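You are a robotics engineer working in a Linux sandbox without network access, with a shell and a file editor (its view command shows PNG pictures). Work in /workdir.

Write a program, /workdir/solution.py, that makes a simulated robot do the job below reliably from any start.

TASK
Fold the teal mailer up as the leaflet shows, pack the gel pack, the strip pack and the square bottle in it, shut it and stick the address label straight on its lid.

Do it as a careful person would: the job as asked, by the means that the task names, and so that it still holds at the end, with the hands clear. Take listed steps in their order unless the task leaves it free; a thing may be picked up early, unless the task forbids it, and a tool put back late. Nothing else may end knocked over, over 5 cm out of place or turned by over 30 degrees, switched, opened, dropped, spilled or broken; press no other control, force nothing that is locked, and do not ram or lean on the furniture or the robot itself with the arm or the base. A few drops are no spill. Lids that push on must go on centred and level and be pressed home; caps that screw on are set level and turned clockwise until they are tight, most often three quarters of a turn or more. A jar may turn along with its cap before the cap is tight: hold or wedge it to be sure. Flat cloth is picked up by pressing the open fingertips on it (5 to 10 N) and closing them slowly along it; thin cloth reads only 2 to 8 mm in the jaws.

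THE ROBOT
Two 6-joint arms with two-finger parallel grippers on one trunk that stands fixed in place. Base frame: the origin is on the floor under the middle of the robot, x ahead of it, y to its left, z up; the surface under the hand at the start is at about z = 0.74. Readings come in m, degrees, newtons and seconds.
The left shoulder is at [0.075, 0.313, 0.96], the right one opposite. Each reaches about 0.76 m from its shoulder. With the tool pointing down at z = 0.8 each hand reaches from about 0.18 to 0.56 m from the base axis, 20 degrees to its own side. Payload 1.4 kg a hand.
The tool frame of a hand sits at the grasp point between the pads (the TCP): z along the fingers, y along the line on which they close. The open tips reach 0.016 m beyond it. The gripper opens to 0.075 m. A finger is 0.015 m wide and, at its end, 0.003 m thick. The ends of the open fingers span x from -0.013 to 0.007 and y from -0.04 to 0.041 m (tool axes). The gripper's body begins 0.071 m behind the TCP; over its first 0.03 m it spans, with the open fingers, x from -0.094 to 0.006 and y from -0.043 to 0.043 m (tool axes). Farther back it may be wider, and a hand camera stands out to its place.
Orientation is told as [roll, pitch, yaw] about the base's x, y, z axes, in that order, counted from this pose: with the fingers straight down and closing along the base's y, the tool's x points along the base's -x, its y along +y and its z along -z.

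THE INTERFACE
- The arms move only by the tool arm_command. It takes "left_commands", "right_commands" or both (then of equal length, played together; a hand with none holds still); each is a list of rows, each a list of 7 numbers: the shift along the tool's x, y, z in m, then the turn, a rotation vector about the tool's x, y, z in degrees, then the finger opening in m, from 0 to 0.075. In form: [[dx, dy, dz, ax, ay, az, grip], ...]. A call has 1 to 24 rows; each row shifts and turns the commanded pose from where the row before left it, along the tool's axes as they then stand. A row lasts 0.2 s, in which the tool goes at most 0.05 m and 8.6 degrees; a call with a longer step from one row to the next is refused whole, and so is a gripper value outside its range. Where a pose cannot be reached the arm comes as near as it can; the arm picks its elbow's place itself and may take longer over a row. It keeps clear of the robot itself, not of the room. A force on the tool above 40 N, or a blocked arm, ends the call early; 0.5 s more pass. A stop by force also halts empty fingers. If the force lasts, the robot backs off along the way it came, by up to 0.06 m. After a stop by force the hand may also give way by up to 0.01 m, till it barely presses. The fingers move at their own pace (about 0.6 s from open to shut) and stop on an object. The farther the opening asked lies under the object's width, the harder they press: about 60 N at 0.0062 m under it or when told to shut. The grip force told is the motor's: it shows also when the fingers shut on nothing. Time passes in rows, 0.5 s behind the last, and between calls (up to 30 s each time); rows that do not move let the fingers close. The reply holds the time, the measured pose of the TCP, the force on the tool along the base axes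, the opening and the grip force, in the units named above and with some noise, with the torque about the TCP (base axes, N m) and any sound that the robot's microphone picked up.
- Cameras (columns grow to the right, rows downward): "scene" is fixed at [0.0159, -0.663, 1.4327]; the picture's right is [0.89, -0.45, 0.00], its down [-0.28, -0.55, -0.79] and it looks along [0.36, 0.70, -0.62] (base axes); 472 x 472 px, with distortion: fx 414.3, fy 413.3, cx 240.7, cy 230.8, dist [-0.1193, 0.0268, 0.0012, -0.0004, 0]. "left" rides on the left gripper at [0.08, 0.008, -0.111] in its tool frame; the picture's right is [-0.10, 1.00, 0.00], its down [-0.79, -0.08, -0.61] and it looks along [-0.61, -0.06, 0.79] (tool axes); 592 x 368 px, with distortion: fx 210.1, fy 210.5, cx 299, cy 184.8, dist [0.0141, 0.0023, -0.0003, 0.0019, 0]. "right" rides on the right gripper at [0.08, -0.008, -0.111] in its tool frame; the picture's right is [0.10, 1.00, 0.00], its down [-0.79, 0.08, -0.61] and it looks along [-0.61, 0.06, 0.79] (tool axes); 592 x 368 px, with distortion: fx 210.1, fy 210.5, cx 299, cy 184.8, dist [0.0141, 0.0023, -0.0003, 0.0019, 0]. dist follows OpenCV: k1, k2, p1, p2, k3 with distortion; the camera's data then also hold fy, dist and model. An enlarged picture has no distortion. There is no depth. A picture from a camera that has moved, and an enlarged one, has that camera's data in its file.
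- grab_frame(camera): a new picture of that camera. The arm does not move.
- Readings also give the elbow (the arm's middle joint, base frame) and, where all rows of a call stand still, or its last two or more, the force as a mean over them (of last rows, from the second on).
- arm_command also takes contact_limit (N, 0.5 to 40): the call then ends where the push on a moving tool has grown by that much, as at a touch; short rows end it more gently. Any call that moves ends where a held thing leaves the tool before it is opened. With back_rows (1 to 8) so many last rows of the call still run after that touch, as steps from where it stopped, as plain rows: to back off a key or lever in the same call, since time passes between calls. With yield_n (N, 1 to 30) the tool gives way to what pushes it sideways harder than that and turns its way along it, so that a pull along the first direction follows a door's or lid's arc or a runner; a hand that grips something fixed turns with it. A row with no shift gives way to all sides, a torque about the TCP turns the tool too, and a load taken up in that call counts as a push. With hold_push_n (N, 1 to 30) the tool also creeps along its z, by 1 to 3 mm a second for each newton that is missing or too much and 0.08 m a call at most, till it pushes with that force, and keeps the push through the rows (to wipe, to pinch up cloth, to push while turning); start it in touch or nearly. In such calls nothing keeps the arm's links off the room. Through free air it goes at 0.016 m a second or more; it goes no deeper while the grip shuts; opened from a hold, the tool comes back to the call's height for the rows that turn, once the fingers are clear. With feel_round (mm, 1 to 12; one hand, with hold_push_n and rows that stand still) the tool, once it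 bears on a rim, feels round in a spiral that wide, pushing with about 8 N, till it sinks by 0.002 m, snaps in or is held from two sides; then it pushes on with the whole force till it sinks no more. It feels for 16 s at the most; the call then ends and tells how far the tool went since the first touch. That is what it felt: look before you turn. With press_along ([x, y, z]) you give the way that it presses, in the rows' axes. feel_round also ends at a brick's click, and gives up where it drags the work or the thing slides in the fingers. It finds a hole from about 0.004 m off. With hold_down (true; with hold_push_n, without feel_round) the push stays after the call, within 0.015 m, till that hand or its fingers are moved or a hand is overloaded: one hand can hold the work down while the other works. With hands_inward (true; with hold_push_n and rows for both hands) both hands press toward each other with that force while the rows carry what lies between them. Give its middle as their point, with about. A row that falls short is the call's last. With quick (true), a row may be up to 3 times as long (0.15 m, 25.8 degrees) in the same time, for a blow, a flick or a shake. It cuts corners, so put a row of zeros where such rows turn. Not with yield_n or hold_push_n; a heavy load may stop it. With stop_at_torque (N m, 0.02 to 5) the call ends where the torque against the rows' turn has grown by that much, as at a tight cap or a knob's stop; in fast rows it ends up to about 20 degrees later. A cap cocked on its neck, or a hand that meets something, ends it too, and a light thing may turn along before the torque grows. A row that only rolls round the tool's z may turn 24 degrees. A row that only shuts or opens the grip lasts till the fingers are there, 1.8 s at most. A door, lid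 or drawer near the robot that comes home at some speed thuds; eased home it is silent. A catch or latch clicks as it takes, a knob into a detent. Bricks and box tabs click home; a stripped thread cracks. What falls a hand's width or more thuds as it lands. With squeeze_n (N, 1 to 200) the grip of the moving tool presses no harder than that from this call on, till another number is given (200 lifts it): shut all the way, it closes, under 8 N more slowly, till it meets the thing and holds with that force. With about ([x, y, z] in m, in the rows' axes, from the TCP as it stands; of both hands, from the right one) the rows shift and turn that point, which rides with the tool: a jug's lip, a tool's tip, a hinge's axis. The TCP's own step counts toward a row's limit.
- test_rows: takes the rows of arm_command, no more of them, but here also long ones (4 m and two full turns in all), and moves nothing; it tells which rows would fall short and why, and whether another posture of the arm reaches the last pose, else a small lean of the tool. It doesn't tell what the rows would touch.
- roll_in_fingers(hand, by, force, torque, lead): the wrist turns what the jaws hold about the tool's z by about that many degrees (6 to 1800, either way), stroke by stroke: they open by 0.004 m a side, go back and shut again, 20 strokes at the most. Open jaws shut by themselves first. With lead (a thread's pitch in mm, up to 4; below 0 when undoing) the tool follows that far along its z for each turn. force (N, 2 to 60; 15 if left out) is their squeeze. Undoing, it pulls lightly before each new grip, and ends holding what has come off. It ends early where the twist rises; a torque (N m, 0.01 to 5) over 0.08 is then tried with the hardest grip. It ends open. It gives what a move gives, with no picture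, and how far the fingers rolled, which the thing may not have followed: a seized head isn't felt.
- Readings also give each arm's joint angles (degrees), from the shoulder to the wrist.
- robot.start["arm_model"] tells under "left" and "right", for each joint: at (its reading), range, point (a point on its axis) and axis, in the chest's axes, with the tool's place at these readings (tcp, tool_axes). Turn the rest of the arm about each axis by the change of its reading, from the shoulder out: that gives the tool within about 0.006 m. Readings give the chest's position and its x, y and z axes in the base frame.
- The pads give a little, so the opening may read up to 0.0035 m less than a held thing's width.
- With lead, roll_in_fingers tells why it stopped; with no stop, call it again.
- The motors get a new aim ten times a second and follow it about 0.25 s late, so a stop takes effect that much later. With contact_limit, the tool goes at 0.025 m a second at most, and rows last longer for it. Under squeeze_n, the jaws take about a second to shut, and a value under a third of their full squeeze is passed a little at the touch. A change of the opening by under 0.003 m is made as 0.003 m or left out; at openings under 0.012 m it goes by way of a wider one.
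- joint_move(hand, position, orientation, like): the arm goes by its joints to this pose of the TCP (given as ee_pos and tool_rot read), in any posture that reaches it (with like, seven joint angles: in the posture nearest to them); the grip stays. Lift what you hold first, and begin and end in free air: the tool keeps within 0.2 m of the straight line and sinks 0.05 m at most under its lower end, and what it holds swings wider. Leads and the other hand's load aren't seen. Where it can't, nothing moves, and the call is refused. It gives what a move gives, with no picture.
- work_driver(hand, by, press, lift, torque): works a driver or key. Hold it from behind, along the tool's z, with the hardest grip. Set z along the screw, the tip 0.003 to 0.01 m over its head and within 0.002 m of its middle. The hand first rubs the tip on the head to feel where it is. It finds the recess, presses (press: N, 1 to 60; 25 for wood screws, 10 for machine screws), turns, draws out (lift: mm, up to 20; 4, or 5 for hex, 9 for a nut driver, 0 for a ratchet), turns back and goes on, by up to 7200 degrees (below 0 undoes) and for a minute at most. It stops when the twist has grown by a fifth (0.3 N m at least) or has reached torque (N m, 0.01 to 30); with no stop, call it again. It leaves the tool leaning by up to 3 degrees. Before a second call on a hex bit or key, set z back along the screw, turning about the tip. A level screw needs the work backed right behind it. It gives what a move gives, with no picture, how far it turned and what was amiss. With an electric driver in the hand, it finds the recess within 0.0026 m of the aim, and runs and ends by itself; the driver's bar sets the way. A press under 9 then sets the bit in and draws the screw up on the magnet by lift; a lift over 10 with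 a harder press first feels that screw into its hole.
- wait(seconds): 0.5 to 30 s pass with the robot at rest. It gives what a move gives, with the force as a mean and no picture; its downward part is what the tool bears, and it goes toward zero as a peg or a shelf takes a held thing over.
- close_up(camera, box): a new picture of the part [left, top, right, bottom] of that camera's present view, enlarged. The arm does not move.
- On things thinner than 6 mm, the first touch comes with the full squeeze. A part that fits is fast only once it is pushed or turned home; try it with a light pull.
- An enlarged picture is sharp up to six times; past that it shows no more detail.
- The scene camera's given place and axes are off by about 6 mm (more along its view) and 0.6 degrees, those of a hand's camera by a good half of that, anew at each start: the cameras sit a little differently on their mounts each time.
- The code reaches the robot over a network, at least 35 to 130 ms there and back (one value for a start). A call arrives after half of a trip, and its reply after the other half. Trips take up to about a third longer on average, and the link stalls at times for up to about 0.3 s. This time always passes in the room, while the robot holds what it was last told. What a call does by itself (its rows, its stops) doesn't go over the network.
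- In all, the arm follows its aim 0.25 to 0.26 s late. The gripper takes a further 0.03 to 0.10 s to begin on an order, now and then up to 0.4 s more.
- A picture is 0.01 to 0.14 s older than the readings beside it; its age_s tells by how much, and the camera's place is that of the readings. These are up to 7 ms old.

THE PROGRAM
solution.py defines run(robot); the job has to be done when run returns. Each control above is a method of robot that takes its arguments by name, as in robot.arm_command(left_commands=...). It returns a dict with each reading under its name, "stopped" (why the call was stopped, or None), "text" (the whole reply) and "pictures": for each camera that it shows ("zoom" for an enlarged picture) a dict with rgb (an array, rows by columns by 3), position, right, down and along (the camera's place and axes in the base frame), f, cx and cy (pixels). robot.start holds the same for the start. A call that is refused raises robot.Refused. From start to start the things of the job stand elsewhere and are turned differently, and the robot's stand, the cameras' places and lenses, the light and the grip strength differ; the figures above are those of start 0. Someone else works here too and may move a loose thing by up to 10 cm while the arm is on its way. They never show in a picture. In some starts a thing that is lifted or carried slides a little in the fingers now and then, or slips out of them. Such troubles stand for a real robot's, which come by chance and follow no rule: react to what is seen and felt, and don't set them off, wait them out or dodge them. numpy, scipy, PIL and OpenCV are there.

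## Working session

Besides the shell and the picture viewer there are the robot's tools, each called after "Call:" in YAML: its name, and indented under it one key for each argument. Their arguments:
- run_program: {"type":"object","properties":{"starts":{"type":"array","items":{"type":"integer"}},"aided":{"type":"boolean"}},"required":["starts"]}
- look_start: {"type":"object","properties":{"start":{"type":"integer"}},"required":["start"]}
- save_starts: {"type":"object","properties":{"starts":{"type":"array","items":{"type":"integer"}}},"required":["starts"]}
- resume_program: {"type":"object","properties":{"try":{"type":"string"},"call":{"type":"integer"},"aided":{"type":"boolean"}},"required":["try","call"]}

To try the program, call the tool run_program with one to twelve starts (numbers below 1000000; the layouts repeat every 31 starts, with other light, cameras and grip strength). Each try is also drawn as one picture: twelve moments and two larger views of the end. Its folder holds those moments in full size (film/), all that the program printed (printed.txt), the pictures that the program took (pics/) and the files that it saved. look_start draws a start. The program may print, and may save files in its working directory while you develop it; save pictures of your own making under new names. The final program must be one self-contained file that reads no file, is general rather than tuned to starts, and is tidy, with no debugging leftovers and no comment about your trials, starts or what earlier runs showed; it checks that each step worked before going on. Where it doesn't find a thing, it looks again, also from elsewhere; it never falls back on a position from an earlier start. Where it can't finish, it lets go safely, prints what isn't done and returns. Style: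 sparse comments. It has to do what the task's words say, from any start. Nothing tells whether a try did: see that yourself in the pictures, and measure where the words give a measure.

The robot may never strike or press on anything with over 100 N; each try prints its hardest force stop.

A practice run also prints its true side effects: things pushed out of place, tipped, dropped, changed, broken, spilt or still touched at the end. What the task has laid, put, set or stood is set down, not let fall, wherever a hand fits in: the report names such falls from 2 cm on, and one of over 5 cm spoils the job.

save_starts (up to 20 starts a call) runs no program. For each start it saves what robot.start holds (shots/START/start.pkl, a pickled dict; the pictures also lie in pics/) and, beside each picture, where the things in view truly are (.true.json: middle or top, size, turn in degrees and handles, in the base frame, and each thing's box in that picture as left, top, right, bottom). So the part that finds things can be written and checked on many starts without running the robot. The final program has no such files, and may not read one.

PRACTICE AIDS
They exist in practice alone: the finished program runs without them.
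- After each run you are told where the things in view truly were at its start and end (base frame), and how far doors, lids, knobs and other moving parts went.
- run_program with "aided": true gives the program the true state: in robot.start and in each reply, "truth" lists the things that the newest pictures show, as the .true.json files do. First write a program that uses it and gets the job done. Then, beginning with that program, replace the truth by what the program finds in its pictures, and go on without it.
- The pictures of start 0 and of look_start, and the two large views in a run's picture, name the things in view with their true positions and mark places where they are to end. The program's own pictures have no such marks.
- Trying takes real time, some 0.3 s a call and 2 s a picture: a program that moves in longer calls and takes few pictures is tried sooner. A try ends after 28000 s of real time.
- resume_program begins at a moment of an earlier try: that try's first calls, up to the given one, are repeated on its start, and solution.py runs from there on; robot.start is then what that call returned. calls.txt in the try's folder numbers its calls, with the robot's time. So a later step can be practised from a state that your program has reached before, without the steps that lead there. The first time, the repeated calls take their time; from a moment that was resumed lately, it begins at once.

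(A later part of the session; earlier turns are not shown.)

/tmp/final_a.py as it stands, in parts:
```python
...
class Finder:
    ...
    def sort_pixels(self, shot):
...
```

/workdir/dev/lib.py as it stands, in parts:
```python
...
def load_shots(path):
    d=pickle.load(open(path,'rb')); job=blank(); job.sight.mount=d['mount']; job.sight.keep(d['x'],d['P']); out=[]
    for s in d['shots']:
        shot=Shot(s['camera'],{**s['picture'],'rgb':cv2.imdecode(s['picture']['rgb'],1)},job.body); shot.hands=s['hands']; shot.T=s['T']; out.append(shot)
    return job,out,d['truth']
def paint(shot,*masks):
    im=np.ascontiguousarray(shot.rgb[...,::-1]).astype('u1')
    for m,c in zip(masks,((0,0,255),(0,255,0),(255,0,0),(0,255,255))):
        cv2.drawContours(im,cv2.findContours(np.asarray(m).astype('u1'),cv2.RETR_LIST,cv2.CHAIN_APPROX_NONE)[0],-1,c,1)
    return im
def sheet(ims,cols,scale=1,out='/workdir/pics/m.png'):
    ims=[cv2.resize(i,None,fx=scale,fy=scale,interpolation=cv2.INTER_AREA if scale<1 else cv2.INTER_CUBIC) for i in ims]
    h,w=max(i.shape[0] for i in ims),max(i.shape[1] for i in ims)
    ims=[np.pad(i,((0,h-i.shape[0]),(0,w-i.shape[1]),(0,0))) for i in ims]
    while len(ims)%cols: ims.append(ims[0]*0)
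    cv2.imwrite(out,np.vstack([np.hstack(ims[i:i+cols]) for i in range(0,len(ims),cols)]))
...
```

```bash
cd /workdir; cat src/d_things.py; cat src/h_pack.py; cat dev/lib.py; ls runs/136_start143/pics | tail
```

```text
# ---------------------------------------------------------------- seeing the other things

GEL, STRIPS, BOTTLE, LABEL = 'gel pack', 'strip pack', 'square bottle', 'address label'
SIZES = {GEL: vec(90, 48, 17), STRIPS: vec(85, 36, 17), BOTTLE: vec(85, 30, 30), LABEL: vec(92, 92, 0)}
FEEDER_TOP = 75.0
FEEDER = block((-60, 60), (-22, 96), (-FEEDER_TOP, 0))
# What fills a thing's outline, and a colour that covers at least this share of a part of it.
LOOKS = {GEL: ('thing', 'blue', block((-45, 45), (-24, 24), (0,)), 0.35),
         STRIPS: ('thing', 'yellow', block((-42, 42), (-18, 18), (0,)), 0.12),
         BOTTLE: ('thing', 'blue', block((26, 42), (-10, 10), (0,)), 0.5),
         LABEL: ('white', 'dark', block((-50, 50), (54, 90), (0,)), 0.8)}
CAP = np.array([(x, 12.5 * cos(a), 15 + 12.5 * sin(a)) for x in (29, 42.5) for a in range(0, 360, 45)])


def corners_of(name, margin=0):
    x, y, z = SIZES[name]
    return block((-x / 2 - margin, x / 2 + margin), (-y / 2 - margin, y / 2 + margin), (0, z))


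def shape_of(name):
    """The corners of a thing's top and of all of it."""
    if name != BOTTLE:
        return corners_of(name)[1::2], corners_of(name)
    return np.vstack([block((-41, 18), (-13, 13), (30,)), CAP]), np.vstack([block((-42.5, 20), (-15, 15), (0, 30)), CAP])


def morph(mask, operation, size):
    return cv2.morphologyEx(mask.astype('u1'), operation, cv2.getStructuringElement(cv2.MORPH_ELLIPSE, (size, size))) > 0


def climb(score, count, steps=(4, 2, 1, 0.4)):
    """Offsets that raise the score as far as ever smaller steps can."""
    x = np.zeros(count)
    best = score(x)
    for step in steps:
        for _ in range(12):
            value, tried = max(((score(x + d), x + d) for d in np.vstack([np.eye(count), -np.eye(count)]) * step),
                               key=lambda pair: pair[0])
            if value <= best:
                break
            best, x = value, tried
    return x


class Finder:
    """Finds things by their colours, which are judged against the table's."""

    def __init__(self, sight):
        self.sight, self.tints, self.free = sight, {}, np.ones(GRID.shape[:2], bool)

    def sort_pixels(self, shot):
        shot.T = self.sight.camera_of(shot, self.sight.x)
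        shot.masked = self.sight.hand_mask(shot, 9)
        rgb = cv2.blur(shot.rgb, (3, 3)) + 6
        uv = np.mgrid[4:rgb.shape[1]:8, 4:rgb.shape[0]:8].reshape(2, -1).T
        (x, y, _), (r, g, b) = shot.on_level(uv, TABLE).T, rgb[uv[:, 1], uv[:, 0]].T
        bare = (shot.rays(uv)[:, 2] < 0) & (abs(x - 500) < 150) & (abs(y) < 550) & (r > 1.1 * b) & (b > 0.55 * r) & (g > 80)
        if bare.sum() > 150 or shot.camera not in self.tints and bare.any():
            self.tints[shot.camera] = np.median(np.c_[r, g, b][bare], 0)
        r, g, b = cv2.split(np.log(rgb / self.tints.get(shot.camera, (190, 175, 150))).astype('f4'))
        table = (abs(b - r) < 0.11) & (abs(b - g) < 0.11) & (g > -0.8)
        teal = (g - r > 0.45) & (b - g < 0.38)
        shot.kinds = {'table': morph(table, cv2.MORPH_OPEN, 5), 'thing': morph(morph(~(table | teal), cv2.MORPH_CLOSE, 3), cv2.MORPH_OPEN, 5),
                      'blue': (b - g > 0.38) & (b - r > 0.55), 'yellow': g - b > 0.2, 'dark': (g < -0.7) & ~teal,
                      'white': morph(morph((b - r > 0.11) & (g - r < 0.3) & (g > -0.3), cv2.MORPH_OPEN, 3),
                                     cv2.MORPH_CLOSE, 9)}
        shot.kinds.update({'not card': ~teal, 'not card or blue': ~teal & (b - r < 0.4)})

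    def from_above(self, shots, height, *kinds):
        """For each kind of pixel, how much of it the pictures show at the cells of a level."""
        sums, total = np.zeros((len(kinds), *GRID.shape[:2]), 'f4'), 1e-12
        for shot in shots:
            uv, ray = shot.project(GRID + Z * height), shot.T[:3, 3] - GRID - Z * height
            weight = shot.within(uv) * (1 - sample(shot.masked, uv)) * ray[..., 2] ** 2 / (ray ** 2).sum(2) ** 2
            sums += [weight * sample(shot.kinds[kind].astype('f4'), uv) for kind in kinds]
            total = total + weight
        return sums / total

    def search(self, name, shots, allowed, known):
        """How well the thing shows at its best place among the allowed cells, and that place."""
        filling, colour, part, share = LOOKS[name]
        low = FEEDER_TOP if name == LABEL else 0
        filled, coloured = self.from_above(shots, low + 0.7 * SIZES[name][2], filling, colour)
        if name != LABEL:
            filled *= self.free
        for other, place in known.items():
            if other != name:
                near = (abs(apply(inv(place), GRID)[..., :2]) < SIZES[other][:2] / 2 + 2).all(2)
                filled[near] = coloured[near] = 0

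        def scores(yaw):
            inner, outer = ([corners_of(name, margin)] for margin in (6, 14))
            rim = stencil(outer, yaw)
            hole = stencil(inner, yaw)
            rim -= np.pad(hole, (len(rim) - len(hole)) // 2)
            return (allowed * mean_under(filled, stencil([corners_of(name, -3)], yaw)) * (1 - mean_under(filled, rim))
                    * np.minimum(1, mean_under(coloured, stencil([part], yaw)) / share))

        score, place = best_place(scores, 10)
        return score, shifted(place, Z * low)

    def cover(self, shots, values, points):
        """The sum of the values within the outline of these points, over all pictures."""
        total = 0
        for shot, value in zip(shots, values):
            mask, uv = np.zeros(value.shape, 'u1'), np.clip(shot.project(points), -2000, 2000)
            cv2.fillConvexPoly(mask, cv2.convexHull((uv * 16).astype('i4')), 1, shift=4)
            total += cv2.mean(value, mask)[0] * cv2.countNonZero(mask)
        return total

    def over_free_table(self, shot):
        """1 where a pixel has the free part of the table behind it, 0 where it may show other people's things."""
        height, width = shot.light.shape
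        uv = np.dstack(np.meshgrid(np.arange(1.5, width, 4), np.arange(1.5, height, 4)))
        cells = (shot.on_level(uv, TABLE) - GRID[0, 0])[:, 1::-1].reshape(uv.shape) / CELL
        return cv2.resize(sample(self.free.astype('f4'), cells), (width, height))

    def refine(self, name, shots, place, free=(0, 1, 5), kind=None):
        """Moves the thing's outlines onto its pixels, by these of its shifts and turns."""
        values = [(2 * shot.kinds[kind or LOOKS[name][0]] - 1) * (1 - shot.masked) for shot in shots]
        on_table = name != LABEL and not kind
        if on_table:
            values = [np.minimum(value, self.over_free_table(shot)) for shot, value in zip(shots, values)]
        parts = [(values, points) for points in shape_of(name)]
        if on_table and name == BOTTLE:
            parts.append(([2 * shot.kinds['blue'] * (1 - shot.masked) for shot in shots], CAP))

        def moved(offsets):
            x = np.zeros(6)
            x[list(free)] = offsets
            return place @ pose(x[:3], turn(x[3:]))

        def score(offsets):
            return sum(self.cover(shots, values, apply(moved(offsets), points)) for values, points in parts)

        place = moved(climb(score, len(free)))
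        if name == LABEL:
            values = [(2 * (shot.kinds['dark'] | shot.kinds['white']) - 1) * (1 - shot.masked) for shot in shots]
            return max((place @ flat(0, 0, 90 * k, 0) for k in range(4)), key=lambda T: self.cover(shots, values, apply(T, FEEDER)))
        return place

    def bare_table(self, shots):
        return morph(np.any([self.from_above([shot], 0, 'table')[0] > 0.9 for shot in shots], 0), cv2.MORPH_OPEN, 5)

    def free_table(self, bare):
        """The x of the table's near edge, and points along the other borders of its free part."""
        starts = GRID[(bare & (GRID[..., 0] > 160)).argmax(0), 0, 0]
        edge = np.median(starts[abs(abs(GRID[0, :, 1]) - 400) < 130])
        card = apply(self.sight.place, np.vstack(list(POINTS.values())))
        covered = np.zeros(bare.shape, bool)
        covered[tuple(((card - GRID[0, 0])[:, :2] / CELL).astype(int).T)] = True
        _, parts = cv2.connectedComponents(morph(bare | covered, cv2.MORPH_CLOSE, 21).astype('u1'))
        free = parts == np.bincount(parts[covered]).argmax()
        self.free = morph(free, cv2.MORPH_DILATE, 5)
        return edge, GRID[morph(free, cv2.MORPH_DILATE, 3) & ~free & (GRID[..., 0] > edge + 30)][::3]

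    def clutter(self, covered, known):
        """Points round what covers these cells apart from the known points; it no longer counts as free table."""
        apart = cKDTree(known[:, :2]).query(GRID[..., :2], distance_upper_bound=30)[0] > 25
        covered = morph(covered & apart, cv2.MORPH_OPEN, 7)
        self.free &= ~covered
        rim = GRID[covered & ~morph(covered, cv2.MORPH_ERODE, 3)][::2]
        return np.vstack([NOTHING] + [rim + Z * height for height in (0, 20, 40)])




# ---------------------------------------------------------------- the things to pack

# Where each lies in the mailer, how the hand leans as it sets it down, and how far before that place it comes down.
SLOTS = {GEL: (flat(-21, -5, 0, 3), -4, 0), STRIPS: (flat(-24, -5, 0, 20), -4, 0), BOTTLE: (flat(50, 12, 90, 3), 43, 10)}
# A kind of pixel, and the least share of its top that a packed thing shows it on; the front wall hides much of the bottle.
PACKED = {GEL: ('blue', 0.2), STRIPS: ('not card or blue', 0.6), BOTTLE: ('not card', 0.05)}
CLEAR_FROM = 335


def grasp(name, place, flip, lean):
    """The fingertips across a thing that lies at this place."""
    height = SIZES[name][2]
    tip = max(6, height - 13)
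    return place @ hand((cos(flip) * (height - tip) / 2 * np.tan(np.radians(lean)), 0, tip), flip, lean)


class Packer(Closer):
    carried = None

    def pick_aims(self, name, place, *stance):
        T, wide = grasp(name, place, *stance), min(75, SIZES[name][1] + 30)
        return [Aim(in_reach(self.left, backed(T, 75)), wide), Aim(T, wide, touch=(name,)),
                Aim(shifted(T, Z * 38), SIZES[name][1], touch=(name,))]

    def holds(self, name):
        return -3.5 < self.left.width - SIZES[name][1] < 3

    def glance(self, arm):
        shot = self.sight.shoot(arm.name)
        self.finder.sort_pixels(shot)
        return shot

    def spot(self, name):
        """Looks again from where the left hand is; tells whether the thing still lies where it was."""
        arm, old = self.left, self.places[name]
        if not self.find(name, [self.glance(arm)], old):
            self.seek(name)
            return False
        change = inv(old) @ self.places[name]
        if abs(bearing(change[:, 0])) > 90:
            self.note_thing(name, self.places[name] @ flat(0, 0, 180, 0))
        return np.linalg.norm(change[:2, 3]) < 20 and abs(wrap(bearing(change[:, 0]), 180)) < 15

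    def pick(self, name, flip, lean):
        arm = self.left
        views = [backed(grasp(name, self.places[name], flip, less), 75) for less in np.linspace(min(lean, 5), lean, 8)]
        view = next((T for T in views if arm.room(T) > 6), in_reach(arm, views[-1]))
        self.travel(arm, Aim(view, min(75, SIZES[name][1] + 30)), rest=1)
        if not self.spot(name):
            return False
        above, there, lifted = self.pick_aims(name, self.places[name], flip, lean)
        if min(arm.room(there.T), arm.room(lifted.T)) < 3:
            return False
        self.go(arm, above, Aim(backed(there.T, 35), there.grip))
        self.go(arm, there, speed=90, rest=1)
        self.go(arm, Aim(there.T, 0), rest=8, squeeze_n=10)
        if arm.width > SIZES[name][1] + 1:
            self.go(arm, Aim(there.T, 0), rest=5)
        log('picked', name, arm.width, state(self, arm))
        self.in_hand = inv(arm.at) @ self.places[name]
        if self.holds(name):
            self.go(arm, Aim(lifted.T, 0), speed=80)
        if not self.holds(name):
            self.go(arm, Aim(arm.goal, there.grip), above, squeeze_n=200)
            return False
        del self.things[name]
        self.carried = name, flip, lean
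        return True

    def lower(self, name, T, *way):
        """Lowers the held thing till it rests; tells whether it has got down to its place."""
        arm = self.left
        self.go(arm, *(way or [shifted(T, Z * 10)]), speed=70, rest=1)
        if not self.holds(name):
            return False
        self.go(arm, Aim(T, 0, -Z * 1.5), speed=25, rest=1)
        log('down', name, state(self, arm))
        return arm.at[2, 3] < T[2, 3] + 9

    def release(self, name, place, T, play):
        arm = self.left
        self.go(arm, Aim(T, SIZES[name][1] + play), rest=3, squeeze_n=200)
        self.carried = None
        self.go(arm, backed(T, 30), in_reach(arm, backed(T, 85)), speed=90)
        self.note_thing(name, place)

    def put_back(self, name, *stance):
        """Returns the thing to where it was taken; False if it has left the fingers."""
        arm, (above, there, lifted) = self.left, self.pick_aims(name, self.places[name], *stance)
        if not self.holds(name):
            self.carried = None
            self.go(arm, Aim(arm.goal, above.grip), squeeze_n=200)
            return False
        self.travel(arm, Aim(lifted.T, 0))
        rests = self.lower(name, there.T)
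        self.release(name, self.places[name], there.T, 25)
        return rests

    def handy(self, name, place):
        """Whether a thing that lies here can be taken as it must be held for packing."""
        def free(aim):
            return self.left.room(aim.T) > 5 and Posture(1, aim.T, aim.grip).trunk_gap() > 12

        return (np.hypot(*place[:2, 3] - (60, 300)) < 510
                and any(all(map(free, self.pick_aims(name, place, flip, SLOTS[name][1]))) for flip in (0, 180)))

    def free_spots(self, name, clear_from):
        """Places beside the work, the nearest first."""
        others = cKDTree(np.vstack([points for other, points in self.things.items() if other != name])[:, :2])
        spots, start = [], self.places[name]
        for x, y, yaw in block(np.arange(max(self.edge + 45, 290), 540, 15), np.arange(clear_from + 35, 560, 15), range(0, 360, 30)):
            spot = flat(x, y, yaw)
            corners = apply(spot, corners_of(name))
            if corners[:, 1].min() > clear_from + 15 and corners[:, 0].min() > self.edge + 15 and np.hypot(x - 60, y - 300) < 490:
                gap = others.query(solid(spot, SIZES[name], 25)[:, :2])[0].min()
                cost = np.linalg.norm((spot - start)[:2, 3]) / 5 + abs(wrap(yaw - bearing(start[:, 0]))) / 4
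                spots += [(cost + 10 * max(0, 45 - gap) - min(y, 505) / 4, x, y, yaw)] * int(gap > 14)
        spots = (flat(*spot[1:]) for spot in sorted(spots))
        return list(itertools.islice((spot for spot in spots if self.handy(name, spot)), 31))

    def pull_near(self, name):
        """Hooks the shut fingertips behind a thing that lies too far out to be grasped, and draws it nearer."""
        arm = self.left

        def pulling(side, yaw, lean, beyond):
            place = self.places[name]
            out = unit((place[:3, 3] - (60, 300, 0)) * (1, 1, 0))
            across = place[:3, 1] * np.sign(place[:3, 1] @ out)
            T = hand(place[:3, 3] + across * (SIZES[name][1] / 2 + beyond) + Z * 7, bearing(out) + side * yaw, lean, bearing(out))
            drawn = shifted(T, -unit(across + out) * (beyond + 60))
            over = shifted(T, Z * (SIZES[name][2] + 8) - out * 10)
            return [{arm: aim} for aim in (Aim(in_reach(arm, backed(over, 50)), 0), Aim(over, 0), Aim(T, 0),
                                           Aim(drawn, 0, touch=(name,)), Aim(shifted(drawn, Z * 55 + out * 5), 0, touch=(name,)))]

        stance = self.plan(pulling, (40, 42, 32), (50, 20, 22), SIGNS[1])
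        self.travel(arm, pulling(*stance)[0][arm], rest=1)
        if self.spot(name):
            self.go(arm, *[scene[arm] for scene in pulling(*stance)[1:]], speed=70, rest=1)
            self.go(arm, in_reach(arm, backed(arm.goal, 50)), rest=1)
            self.note_thing(name, shifted(self.places[name], unit((vec(60, 300, TABLE) - self.places[name][:3, 3])) * 55))
            self.spot(name)

    def set_aside(self, name, clear_from=CLEAR_FROM):
        """Moves a thing that lies in the way of the folding, or too far out for packing, to a place beside the work."""
        arm = self.left
        for _ in range(9):
            if self.things[name][:, 1].min() > clear_from and self.handy(name, self.places[name]):
                return
            for limit in range(CLEAR_FROM, 250, -25):
                spots = self.free_spots(name, limit)
                if spots:
                    break
            else:
                break
            clear_from, start = min(clear_from, limit), self.places[name]
            farther = shifted(start, 15 * unit(start[:3, 3] - (60, 300, TABLE)))
            log('spots', name, limit, len(spots))

            def moving(k, flip, lean):
                return [{arm: aim} for place in (farther, start, spots[k]) for aim in self.pick_aims(name, place, flip, lean)]

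            try:
                choices = itertools.product({min(k, len(spots) - 1) for k in (0, 3, 10, 30)}, (0, 180))
                k, *stance = self.plan(moving, (10,), (32,), sorted(choices), 4)
            except NoRoom:
                self.pull_near(name)
                continue
            if self.pick(name, *stance):
                _, there, lifted = self.pick_aims(name, spots[k], *stance)
                self.go(arm, *joint_line(arm, arm.goal, lifted.T), speed=120)
                if self.lower(name, there.T):
                    self.release(name, spots[k], there.T, 25)
                    continue
                self.go(arm, lifted.T)
                if not self.put_back(name, *stance):
                    self.spot(name)
        raise Failure(f'the {name} cannot be moved aside')

    def make_room(self):
        for name in sorted(SLOTS, key=lambda name: np.hypot(*self.places[name][:2, 3] - (60, 400))):
            self.set_aside(name)
        self.park(self.left)

    def slot_aims(self, name, lean, slid=0, **changes):
        place, (slot, _, ahead) = changes.get('place', self.sight.place), SLOTS[name]
        T, width = grasp(name, place @ slot @ pose(-X * slid), 0, lean), SIZES[name][1]
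        over, changes = shifted(T, Z * 70 - place[:3, 1] * ahead), {**changes, 'back': 89, 'lid': 0}
        return [Aim(over, width, folds=changes), Aim(T, width, folds=changes, touch=[*SLOTS, *NAMES])]

    def way_in(self, name, lean):
        """Round the left wing and in over the wall, with less lean, which keeps the camera off the trunk."""
        T, y = self.slot_aims(name, 0.7 * lean)[0].T, SLOTS[name][0][1, 3] - 22
        return [pose(apply(self.sight.place, (*point, T[2, 3] - TABLE + abs(lean) / 3)), T)
                for point in ((-265, 50), (-190, y), (-35, y))]

    def slid_in_hand(self, name, flip):
        """How far the held thing lies off its place between the fingers, along its length."""
        expected = self.left.at @ self.in_hand
        shot = self.glance(self.left)
        keep_shots(self, 'over', [shot])
        seen = self.finder.refine(name, [shot], expected, (0, 4), 'not card or blue' if name == STRIPS else 'not card')
        log('in hand', (inv(expected) @ seen)[:3, 3], rotvec(inv(expected) @ seen))
        return (inv(expected) @ seen)[0, 3] * cos(flip)

    def shows_inside(self, name):
        """Whether a thing that has left the fingers shows in the mailer, at its place or elsewhere."""
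        shot, (kind, share) = self.glance(self.left), PACKED[name]
        keep_shots(self, 'inside', [shot])
        top = apply(self.sight.place @ SLOTS[name][0], shape_of(name)[0])
        log('shows', name, self.finder.cover([shot], [shot.kinds[kind] * (1 - shot.masked)], top) / max(1, self.finder.cover([shot], [1 - shot.masked], top)), in_box())
        if self.finder.cover([shot], [(shot.kinds[kind] - share) * (1 - shot.masked)], top) > 0:
            return True
        inside = (abs(apply(inv(self.sight.place), GRID)[..., :2]) < (70, 35)).all(2)
        return self.finder.search(name, [shot], inside, {})[0] > 0.45

    def lies_outside(self, name):
        with suppress(Failure):
            self.seek(name)
        return (abs((inv(self.sight.place) @ self.places[name])[:2, 3]) > (95, 55)).any()

    def pack(self, name):
        arm, (slot, usual, _) = self.left, SLOTS[name]

        def packing(flip, lean):
            between = Aim(hand((380, 300, 900), 0), 0)
            aims = self.pick_aims(name, self.places[name], flip, lean) + [between] + self.slot_aims(name, lean)
            return [{arm: aim} for aim in aims]

        for _ in range(5):
            self.set_aside(name, -np.inf)
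            flip, lean = self.plan(packing, (usual,), (6,), ((0,), (180,)))
            if not self.pick(name, flip, lean):
                continue
            self.look(self.right, moved=6)
            over, way = self.slot_aims(name, lean)[0].T, self.way_in(name, lean)
            self.go(arm, *joint_line(arm, arm.goal, in_reach(arm, shifted(arm.goal, Z * 35))), speed=120)
            self.travel(arm, Aim(way[0], 0), *way[1:], over, speed=120, rest=1)
            self.look(self.right, moved=8)
            slid = self.slid_in_hand(name, flip) if self.holds(name) else np.inf
            done = abs(slid) < 20
            if done:
                over, T = (aim.T for aim in self.slot_aims(name, lean, slid - np.clip(slid, -2, 2)))
                done = self.lower(name, T, over, shifted(over, -Z * 62), shifted(T, Z * 4))
                if not done:
                    self.go(arm, over)
            if done:
                self.release(name, self.sight.place @ slot, T, 6.5)
            inside = not self.holds(name) and self.shows_inside(name)
            self.go(arm, *[shifted(T, Z * 15) for T in way[::-1]])
            if inside or done and not self.lies_outside(name):
                return self.note_thing(name, self.sight.place @ slot)
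            if not done and not self.put_back(name, flip, lean):
                self.spot(name)
        raise Failure(f'the {name} cannot be packed')

    def fill(self):
        def filling(*there):
            away = Aim(self.rest_pose(self.right), 0)
            scenes = [{self.left: self.slot_aims(name, lean, place=flat(*there))[1], self.right: away}
                      for name, (_, lean, _) in SLOTS.items()]
            return scenes + [{self.right: self.holding(flat(*there))}]

        self.set_tray(flat(*self.plan(filling, (max(self.edge + 50, 385), 10, -50), (30, 60, 15))))
        save(self, 'tray')
        for name in SLOTS:
            self.pack(name)
        self.park(self.left)
        for name in SLOTS:
            del self.things[name]
import glob,pickle,sys
exec(''.join(open(f).read() for f in sorted(glob.glob('/workdir/src/*.py'))))
np.set_printoptions(precision=1,suppress=True,linewidth=200)
def offline(path):
    d=pickle.load(open(path,'rb'));st=pickle.load(open('/workdir/shots/0/start.pkl','rb'))
    job=Job(type('R',(),dict(start=st)))
    vars(job).update({k: Pinch(*v[1:]) if isinstance(v, tuple) and v[:1] == ('Pinch',) else v for k, v in d['job'].items()}); vars(job.left).update(d['left']); vars(job.right).update(d['right'])
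    job.sight.mount=d['mount'];job.sight.keep(d['x'],d['P']);return job
def log(*a): print(*[round(float(v),2) if isinstance(v,(float,np.floating)) else v for v in a])
def blank(x=450,y=0,yaw=-90,folds={}):
    job=Job(type('R',(),dict(start=pickle.load(open('/workdir/shots/0/start.pkl','rb')))))
    job.sight.expect_place(flat(x,y,yaw),1)
    for k,v in folds.items(): job.sight.expect(k,v,1)
    for a in (job.left,job.right): a.restart(job.rest_pose(a));a.read=a.wanted;a.grip=0
    return job
def layout(k):
    """A dry job on a layout, from the truth."""
    things,places,edge,place=pickle.load(open('/workdir/dev/maps.pkl','rb'))[k]
    job=blank(*place[:2,3],bearing(place[:,0])); job.things,job.places,job.edge=things,places,edge
    return job
def load_shots(path):
    d=pickle.load(open(path,'rb')); job=blank(); job.sight.mount=d['mount']; job.sight.keep(d['x'],d['P']); out=[]
    for s in d['shots']:
        shot=Shot(s['camera'],{**s['picture'],'rgb':cv2.imdecode(s['picture']['rgb'],1)},job.body); shot.hands=s['hands']; shot.T=s['T']; out.append(shot)
    return job,out,d['truth']
def paint(shot,*masks):
    im=np.ascontiguousarray(shot.rgb[...,::-1]).astype('u1')
    for m,c in zip(masks,((0,0,255),(0,255,0),(255,0,0),(0,255,255))):
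        cv2.drawContours(im,cv2.findContours(np.asarray(m).astype('u1'),cv2.RETR_LIST,cv2.CHAIN_APPROX_NONE)[0],-1,c,1)
    return im
def sheet(ims,cols,scale=1,out='/workdir/pics/m.png'):
    ims=[cv2.resize(i,None,fx=scale,fy=scale,interpolation=cv2.INTER_AREA if scale<1 else cv2.INTER_CUBIC) for i in ims]
    h,w=max(i.shape[0] for i in ims),max(i.shape[1] for i in ims)
    ims=[np.pad(i,((0,h-i.shape[0]),(0,w-i.shape[1]),(0,0))) for i in ims]
    while len(ims)%cols: ims.append(ims[0]*0)
    cv2.imwrite(out,np.vstack([np.hstack(ims[i:i+cols]) for i in range(0,len(ims),cols)]))
def off(*a): return ''
608_right.json
608_right.png
610_right.json
610_right.png
612_right.json
612_right.png
614_right.json
614_right.png
616_right.json
616_right.png
```

```bash
cd /workdir; cat src/e_job.py; ls runs/136_start143/pics | tail -16 | grep png; rm -f pics/m.png; cat > /tmp/a.py <<'E'
exec(open('/workdir/dev/lib.py').read())
ims=[]
for f in sorted(glob.glob('/workdir/runs/136_start143/shots_5[56][1345]_*.pkl')):
    job,shots,truth=load_shots(f)
    for s in shots:
        T=s.T; job.finder.sort_pixels(s); s.T=T
        print(f,s.camera,s.T[:3,3])
        ims.append(paint(s,s.kinds['white'],s.kinds['dark']))
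sheet(ims,3,1)
E
python3 /tmp/a.py
```

```text
# ---------------------------------------------------------------- planning moves

ASIDES = 0, 110, -110


def hand(p, yaw, lean=0.0, toward=None):
    """Fingertips at p, the sloping side of the fingers toward yaw, the tips leaning toward a bearing."""
    toward = yaw if toward is None else toward
    return pose(p, turn(vec(sin(toward), -cos(toward), 0) * lean) @ turn(Z * yaw) @ DOWN)


def sided(s, T):
    """A hand's pose in the mailer's frame, mirrored where s is -1."""
    return np.diag([s, 1, 1, 1]) @ T @ np.diag([1, s, 1, 1])


def backed(T, d):
    return T @ pose((0, 0, -d))


def in_reach(arm, T):
    """The pose, drawn toward the shoulder or else turned as far as the arm needs."""
    inward = unit((vec(60, 300 * arm.side, 0) - T[:3, 3]) * (1, 1, 0))
    for d in range(0, 200, 8):
        if arm.room(shifted(T, inward * d)) > 6:
            return shifted(T, inward * d)
    for _ in range(4):
        T = pose(T[:3, 3], forward(arm.side, np.clip(inverse(arm.side, T)[0], LOW + 2, HIGH - 2)))
    return T


def joint_line(arm, A, B):
    a, b = inverse(arm.side, A)[0], inverse(arm.side, B)[0]
    n = int(max(np.linalg.norm(A[:3, 3] - B[:3, 3]) / 28, abs(a - b).max() / 12)) + 1
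    swept = [forward(arm.side, a + t * (b - a)) for t in np.arange(1, n) / n]
    straight = [pose(p, T) for p, T in zip(np.linspace(A[:3, 3], B[:3, 3], n + 1)[1:], swept)]
    return (straight if all(arm.room(T) > 1 for T in straight) else swept) + [B]


class Mover:
    # The room wanted: to joint limits, the table, the trunk, things from casing and fingers, and the other arm.
    ROOM = vec(6, 12, 20, 12, 5, 20)
    edge = 0.0

    def __init__(self, robot):
        self.robot = robot
        self.body = Body(robot)
        self.left, self.right = self.body.left, self.body.right
        self.sight = Sight(robot, self.body)
        self.finder = Finder(self.sight)
        self.places, self.things, self.cards = {}, {}, {}

    def other(self, arm):
        return self.left if arm is self.right else self.right

    def go(self, arm, *path, **options):
        return self.body.move({arm: list(path)}, **options)

    def rest_pose(self, arm):
        return hand((300, 290 * arm.side, 940), -45 * arm.side, 25)

    def way(self, v, s=1):
        return self.sight.place[:3, :3] @ (vec(*v) * (s, 1, 1))

    def card(self, changes):
        """Points on each panel after these changes to the folds and the place."""
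        folds = {**self.sight.folds, **changes}
        place = folds.pop('place', self.sight.place)
        key = tuple(folds.values())
        if key not in self.cards:
            if len(self.cards) > 300:
                self.cards.clear()
            self.cards[key] = {name: apply(T, POINTS[name]) for name, T in frames(folds).items()}
        return {name: apply(place, points) for name, points in self.cards[key].items()}

    def obstacles(self, changes):
        return {name: p[p[:, 2] > TABLE + 8] for name, p in {**self.card(changes), **self.things}.items()}

    def crowding(self, changes):
        """How far the mailer would fall short of room to the things, the trunk and the table's edge."""
        card = np.vstack(list(self.card(changes).values()))[::3]
        gaps = [cKDTree(points).query(card, distance_upper_bound=60)[0].min() for points in self.things.values()]
        gaps += [card[:, 0].min() - 150, apply(changes['place'], block((-70, 70), (-54, 54), (0,)))[:, 0].min() - self.edge + 15]
        return np.maximum(0, 1 - np.array(gaps) / 25)

    def postures(self, arm, aim=None):
        """Where the arm is and, if it pushes, where it is commanded to be."""
        aim = aim or Aim(arm.goal, arm.grip, arm.push)
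        poses = [aim.T] + ([bent(arm.side, aim.T, aim.push)] if np.linalg.norm(aim.push) > 3 else [])
        return [Posture(arm.side, T, aim.grip) for T in poses]

    def room(self, scenes):
        """The room of each hand in each scene (arm -> aim); an arm that is left out stays where it is."""
        present, found = {arm: self.postures(arm) for arm in (self.left, self.right)}, []
        for scene in scenes:
            placed = {**present, **{arm: self.postures(arm, aim) for arm, aim in scene.items()}}
            apart = min(a.gap(b) for a in placed[self.left] for b in placed[self.right])
            parts = self.obstacles({k: v for aim in scene.values() for k, v in aim.folds.items()})
            for arm, aim in scene.items():
                me = placed[arm][0]
                firm, soft = (np.vstack([NOTHING] + [p for name, p in parts.items() if (name in aim.touch) == touched])
                              for touched in (False, True))
                casing, finger = hand_gaps(aim.T, aim.grip, NOTHING if aim.holds_on else firm)
                casing = min(casing, hand_gaps(aim.T, aim.grip, NOTHING if aim.holds_on else soft)[0])
                found.append((min(arm.room(p.T) for p in placed[arm]), me.table_gap(),
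                              min(p.trunk_gap() for p in placed[arm]),
                              min(casing, me.link_gap(firm), me.link_gap(soft)), finger, apart))
        return np.array(found)

    def wants(self, scenes):
        """How far the scenes fall short of the room wanted."""
        flips = 0
        for arm in (self.left, self.right):
            joints = [inverse(arm.side, scene[arm].T)[0][5] for scene in scenes if arm in scene]
            flips += (abs(np.diff(joints)) > 170).sum()
        moved = [self.crowding(aim.folds) for scene in scenes for aim in scene.values() if 'place' in aim.folds]
        return np.r_[np.ravel(moved), np.maximum(0, 1 - self.room(scenes) / self.ROOM).ravel(), 10.0 * flips]

    def plan(self, make, usual, spread, choices=((),), brush=12, strict=True):
        """Values near the usual ones, after one of the choices, for which the scenes from make have room."""
        def cost(choice, values):
            return np.square(self.wants(make(*choice, *values))).sum()

        found = []
        for choice in sorted(choices, key=lambda choice: cost(choice, usual)):
            values = search(lambda values: self.wants(make(*choice, *values)), usual, spread)
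            found.append((cost(choice, values), (*choice, *values)))
            if found[-1][0] < 0.3:
                break
        best = min(found)[1]
        least = self.room(make(*best)).min(0)
        log('plan', make.__name__, np.round(best), least.round(), min(found)[0], why(self, make(*best)))
        if strict and (least < (0, -2, -5, -brush, -brush, -8)).any():
            raise NoRoom('the hands have no room')
        return best

    def plan_scenes(self, make, *ranges):
        return make(*self.plan(make, *ranges))

    def route(self, arm, T, grip):
        """A clear way from where the hand is to T."""
        A, best = arm.goal, (np.inf, None)
        for rise, out in [(0, 0)] + [(r, o) for o in (0, 70, 150) for r in (30, 70, 120, 180, 240)]:
            tops = [pose((*E[:2, 3], max(E[2, 3], min(A[2, 3], T[2, 3]) + rise)), E) for E in (A, T)]
            tops = [shifted(E, (-out / 3, out * arm.side, 0)) for E in tops] if rise else []
            stops = [A, *tops, T]
            aims = [Aim(E, grip) for P, Q in zip(stops, stops[1:]) for E in joint_line(arm, P, Q)]
            cost = (rise + out) / 500 + 3 * np.square(self.wants([{arm: aim} for aim in aims])[:-7]).sum()
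            if cost < best[0]:
                best = cost, aims
            if best[0] < 0.3 + rise / 500:
                break
        if best[0] > 2:
            log('route', arm.name, best[0], self.room([{arm: aim} for aim in best[1]]).min(0).round(), len(best[1]), why(self, [{arm: aim} for aim in best[1]]))
        return best[1]

    def travel(self, arm, aim, *then, **options):
        if arm.strayed:
            self.body.jump(arm, arm.at)
        return self.go(arm, *self.route(arm, aim.T, aim.grip), *then, **options)

    def park(self, arm):
        self.travel(arm, Aim(self.rest_pose(arm), arm.grip), speed=200)

    def overview(self, arms, aside=0):
        """Pictures of the table from above, ending in the rest pose."""
        shots = []
        for x, z, lean in ((300, 1010, 0), (470, 1000, 18), (None, None, None)):
            self.body.move({arm: [Aim(hand((x, (300 + aside) * arm.side, z), 0, lean) if x else self.rest_pose(arm), 0)]
                            for arm in arms}, speed=200, rest=1)
            shots += [self.sight.shoot(arm.name) for arm in arms]
        return shots

    def note_thing(self, name, place):
        self.places[name] = place
        if name == LABEL:
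            self.things[name] = solid(place @ pose((0, 25, -FEEDER_TOP / 2)), (120, 143, FEEDER_TOP), 15)
        else:
            self.things[name] = solid(place @ pose(Z * SIZES[name][2] / 2), SIZES[name])

    def find(self, name, shots, near=None):
        """Looks for a thing in the pictures: on its side of the table, or at a place and then round about it."""
        x, y, _ = np.moveaxis(GRID, 2, 0)
        table = (x > self.edge) & (x < 820) & (abs(y) < 600)
        if near is None:
            areas = [((y < -100) if name == LABEL else (y > -50), 0.45)]
        else:
            areas = [(np.hypot(x - near[0, 3], y - near[1, 3]) < reach, least) for reach, least in ((22, 0.7), (150, 0.45))]
        for area, least in areas:
            score, place = self.finder.search(name, shots, table & area, self.places)
            if score > least:
                fitted = self.finder.refine(name, shots, place)
                if np.linalg.norm((fitted - place)[:3, 3]) < 22:
                    self.note_thing(name, fitted)
                    log('find', name, score, off(name, fitted))
                    return True
        log('missed', name, score)
        return False

    def seek(self, name):
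        """Looks for a thing all over its side of the table, from one place after another."""
        arm = self.right if name == LABEL else self.left
        self.park(arm)
        for aside in ASIDES:
            shots = self.overview([arm], aside)
            for shot in shots:
                self.finder.sort_pixels(shot)
            keep_shots(self, 'lost', shots)
            if self.find(name, shots):
                return
        raise Failure(f'the {name} is not to be seen')

    def find_blank(self):
        """Finds the flat mailer; returns the pictures taken for it."""
        for aside in ASIDES:
            shots = self.overview((self.left, self.right), aside) + [self.sight.shoot('scene')]
            if self.sight.find_blank(shots[-3:] if aside == 0 else shots) > 0.3:
                shares = [self.sight.fit([shot], (24, 18, 12, 8, 5, 3, 3)) for shot in shots[::-1][:3]]
                log('fit', np.array(shares) * 100)
                if max(shares) > 0.4:
                    return shots
        raise Failure('the mailer is not to be seen')

    def survey(self):
        shots = self.find_blank()
        for arm in (self.left, self.right):
            self.calibrate(arm)
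        for shot in shots:
            self.finder.sort_pixels(shot)
        keep_shots(self, 'survey', shots)
        self.map_table(shots)

    def map_table(self, shots):
        bare, (x, y, _) = self.finder.bare_table(shots), np.moveaxis(GRID, 2, 0)
        self.edge, border = self.finder.free_table(bare)
        far = border[(border[:, 0] > self.edge + 300) & (abs(border[:, 1]) < 450)]
        self.things.update(border=border, leaflet=np.vstack([far + (0.3 * z, 0, z) for z in range(15, 200, 25)]))
        log('edge', self.edge, len(far))
        for name in SIZES:
            if not self.find(name, [shot for shot in shots if shot.camera == ('right' if name == LABEL else 'left')]):
                self.seek(name)
        known = np.vstack([*self.card({}).values(), *(self.things[name] for name in SIZES)])
        self.things['clutter'] = self.finder.clutter(~bare & (x > self.edge + 20) & (x < 750) & (y > 300), known)

    def calibrate(self, arm):
        centre, s, tips = apply(self.sight.place, (0, 40, 0)), arm.side, False
        ahead = bearing(centre - (60, 300 * s, 0))
        for back, height, yaw, lean, toward in ((60, 110, 0, 25, 0), (30, 70, -60, 25, -40), (10, 60, 0, 15, 0),
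                                                (50, 70, 70, 25, 50)):
            p = centre + (-back * cos(ahead), -back * sin(ahead), height)
            self.go(arm, Aim(in_reach(arm, hand(p, ahead + s * yaw, lean, ahead + s * toward)), 0 if tips else 75), rest=1)
            tips = tips or self.sight.see_fingertips(arm)
            self.sight.fit([self.sight.shoot(arm.name)], (14, 10, 6, 4, 3))
        self.go(arm, Aim(self.rest_pose(arm), 0))


601_zoom.png
603_zoom.png
605_right.png
608_right.png
610_right.png
612_right.png
614_right.png
616_right.png
/workdir/runs/136_start143/shots_554_feeder.pkl right [ 444.5 -381.2  999.3]
/workdir/runs/136_start143/shots_561_lost.pkl right [ 217.6 -304.5 1131.9]
/workdir/runs/136_start143/shots_561_lost.pkl right [ 351.1 -305.4 1089.6]
/workdir/runs/136_start143/shots_561_lost.pkl right [ 212.4 -383.5 1015.5]
/workdir/runs/136_start143/shots_563_feeder.pkl right [ 442.  -378.9  993.1]
/workdir/runs/136_start143/shots_565_feeder.pkl right [ 438.5 -381.3  990.1]
```

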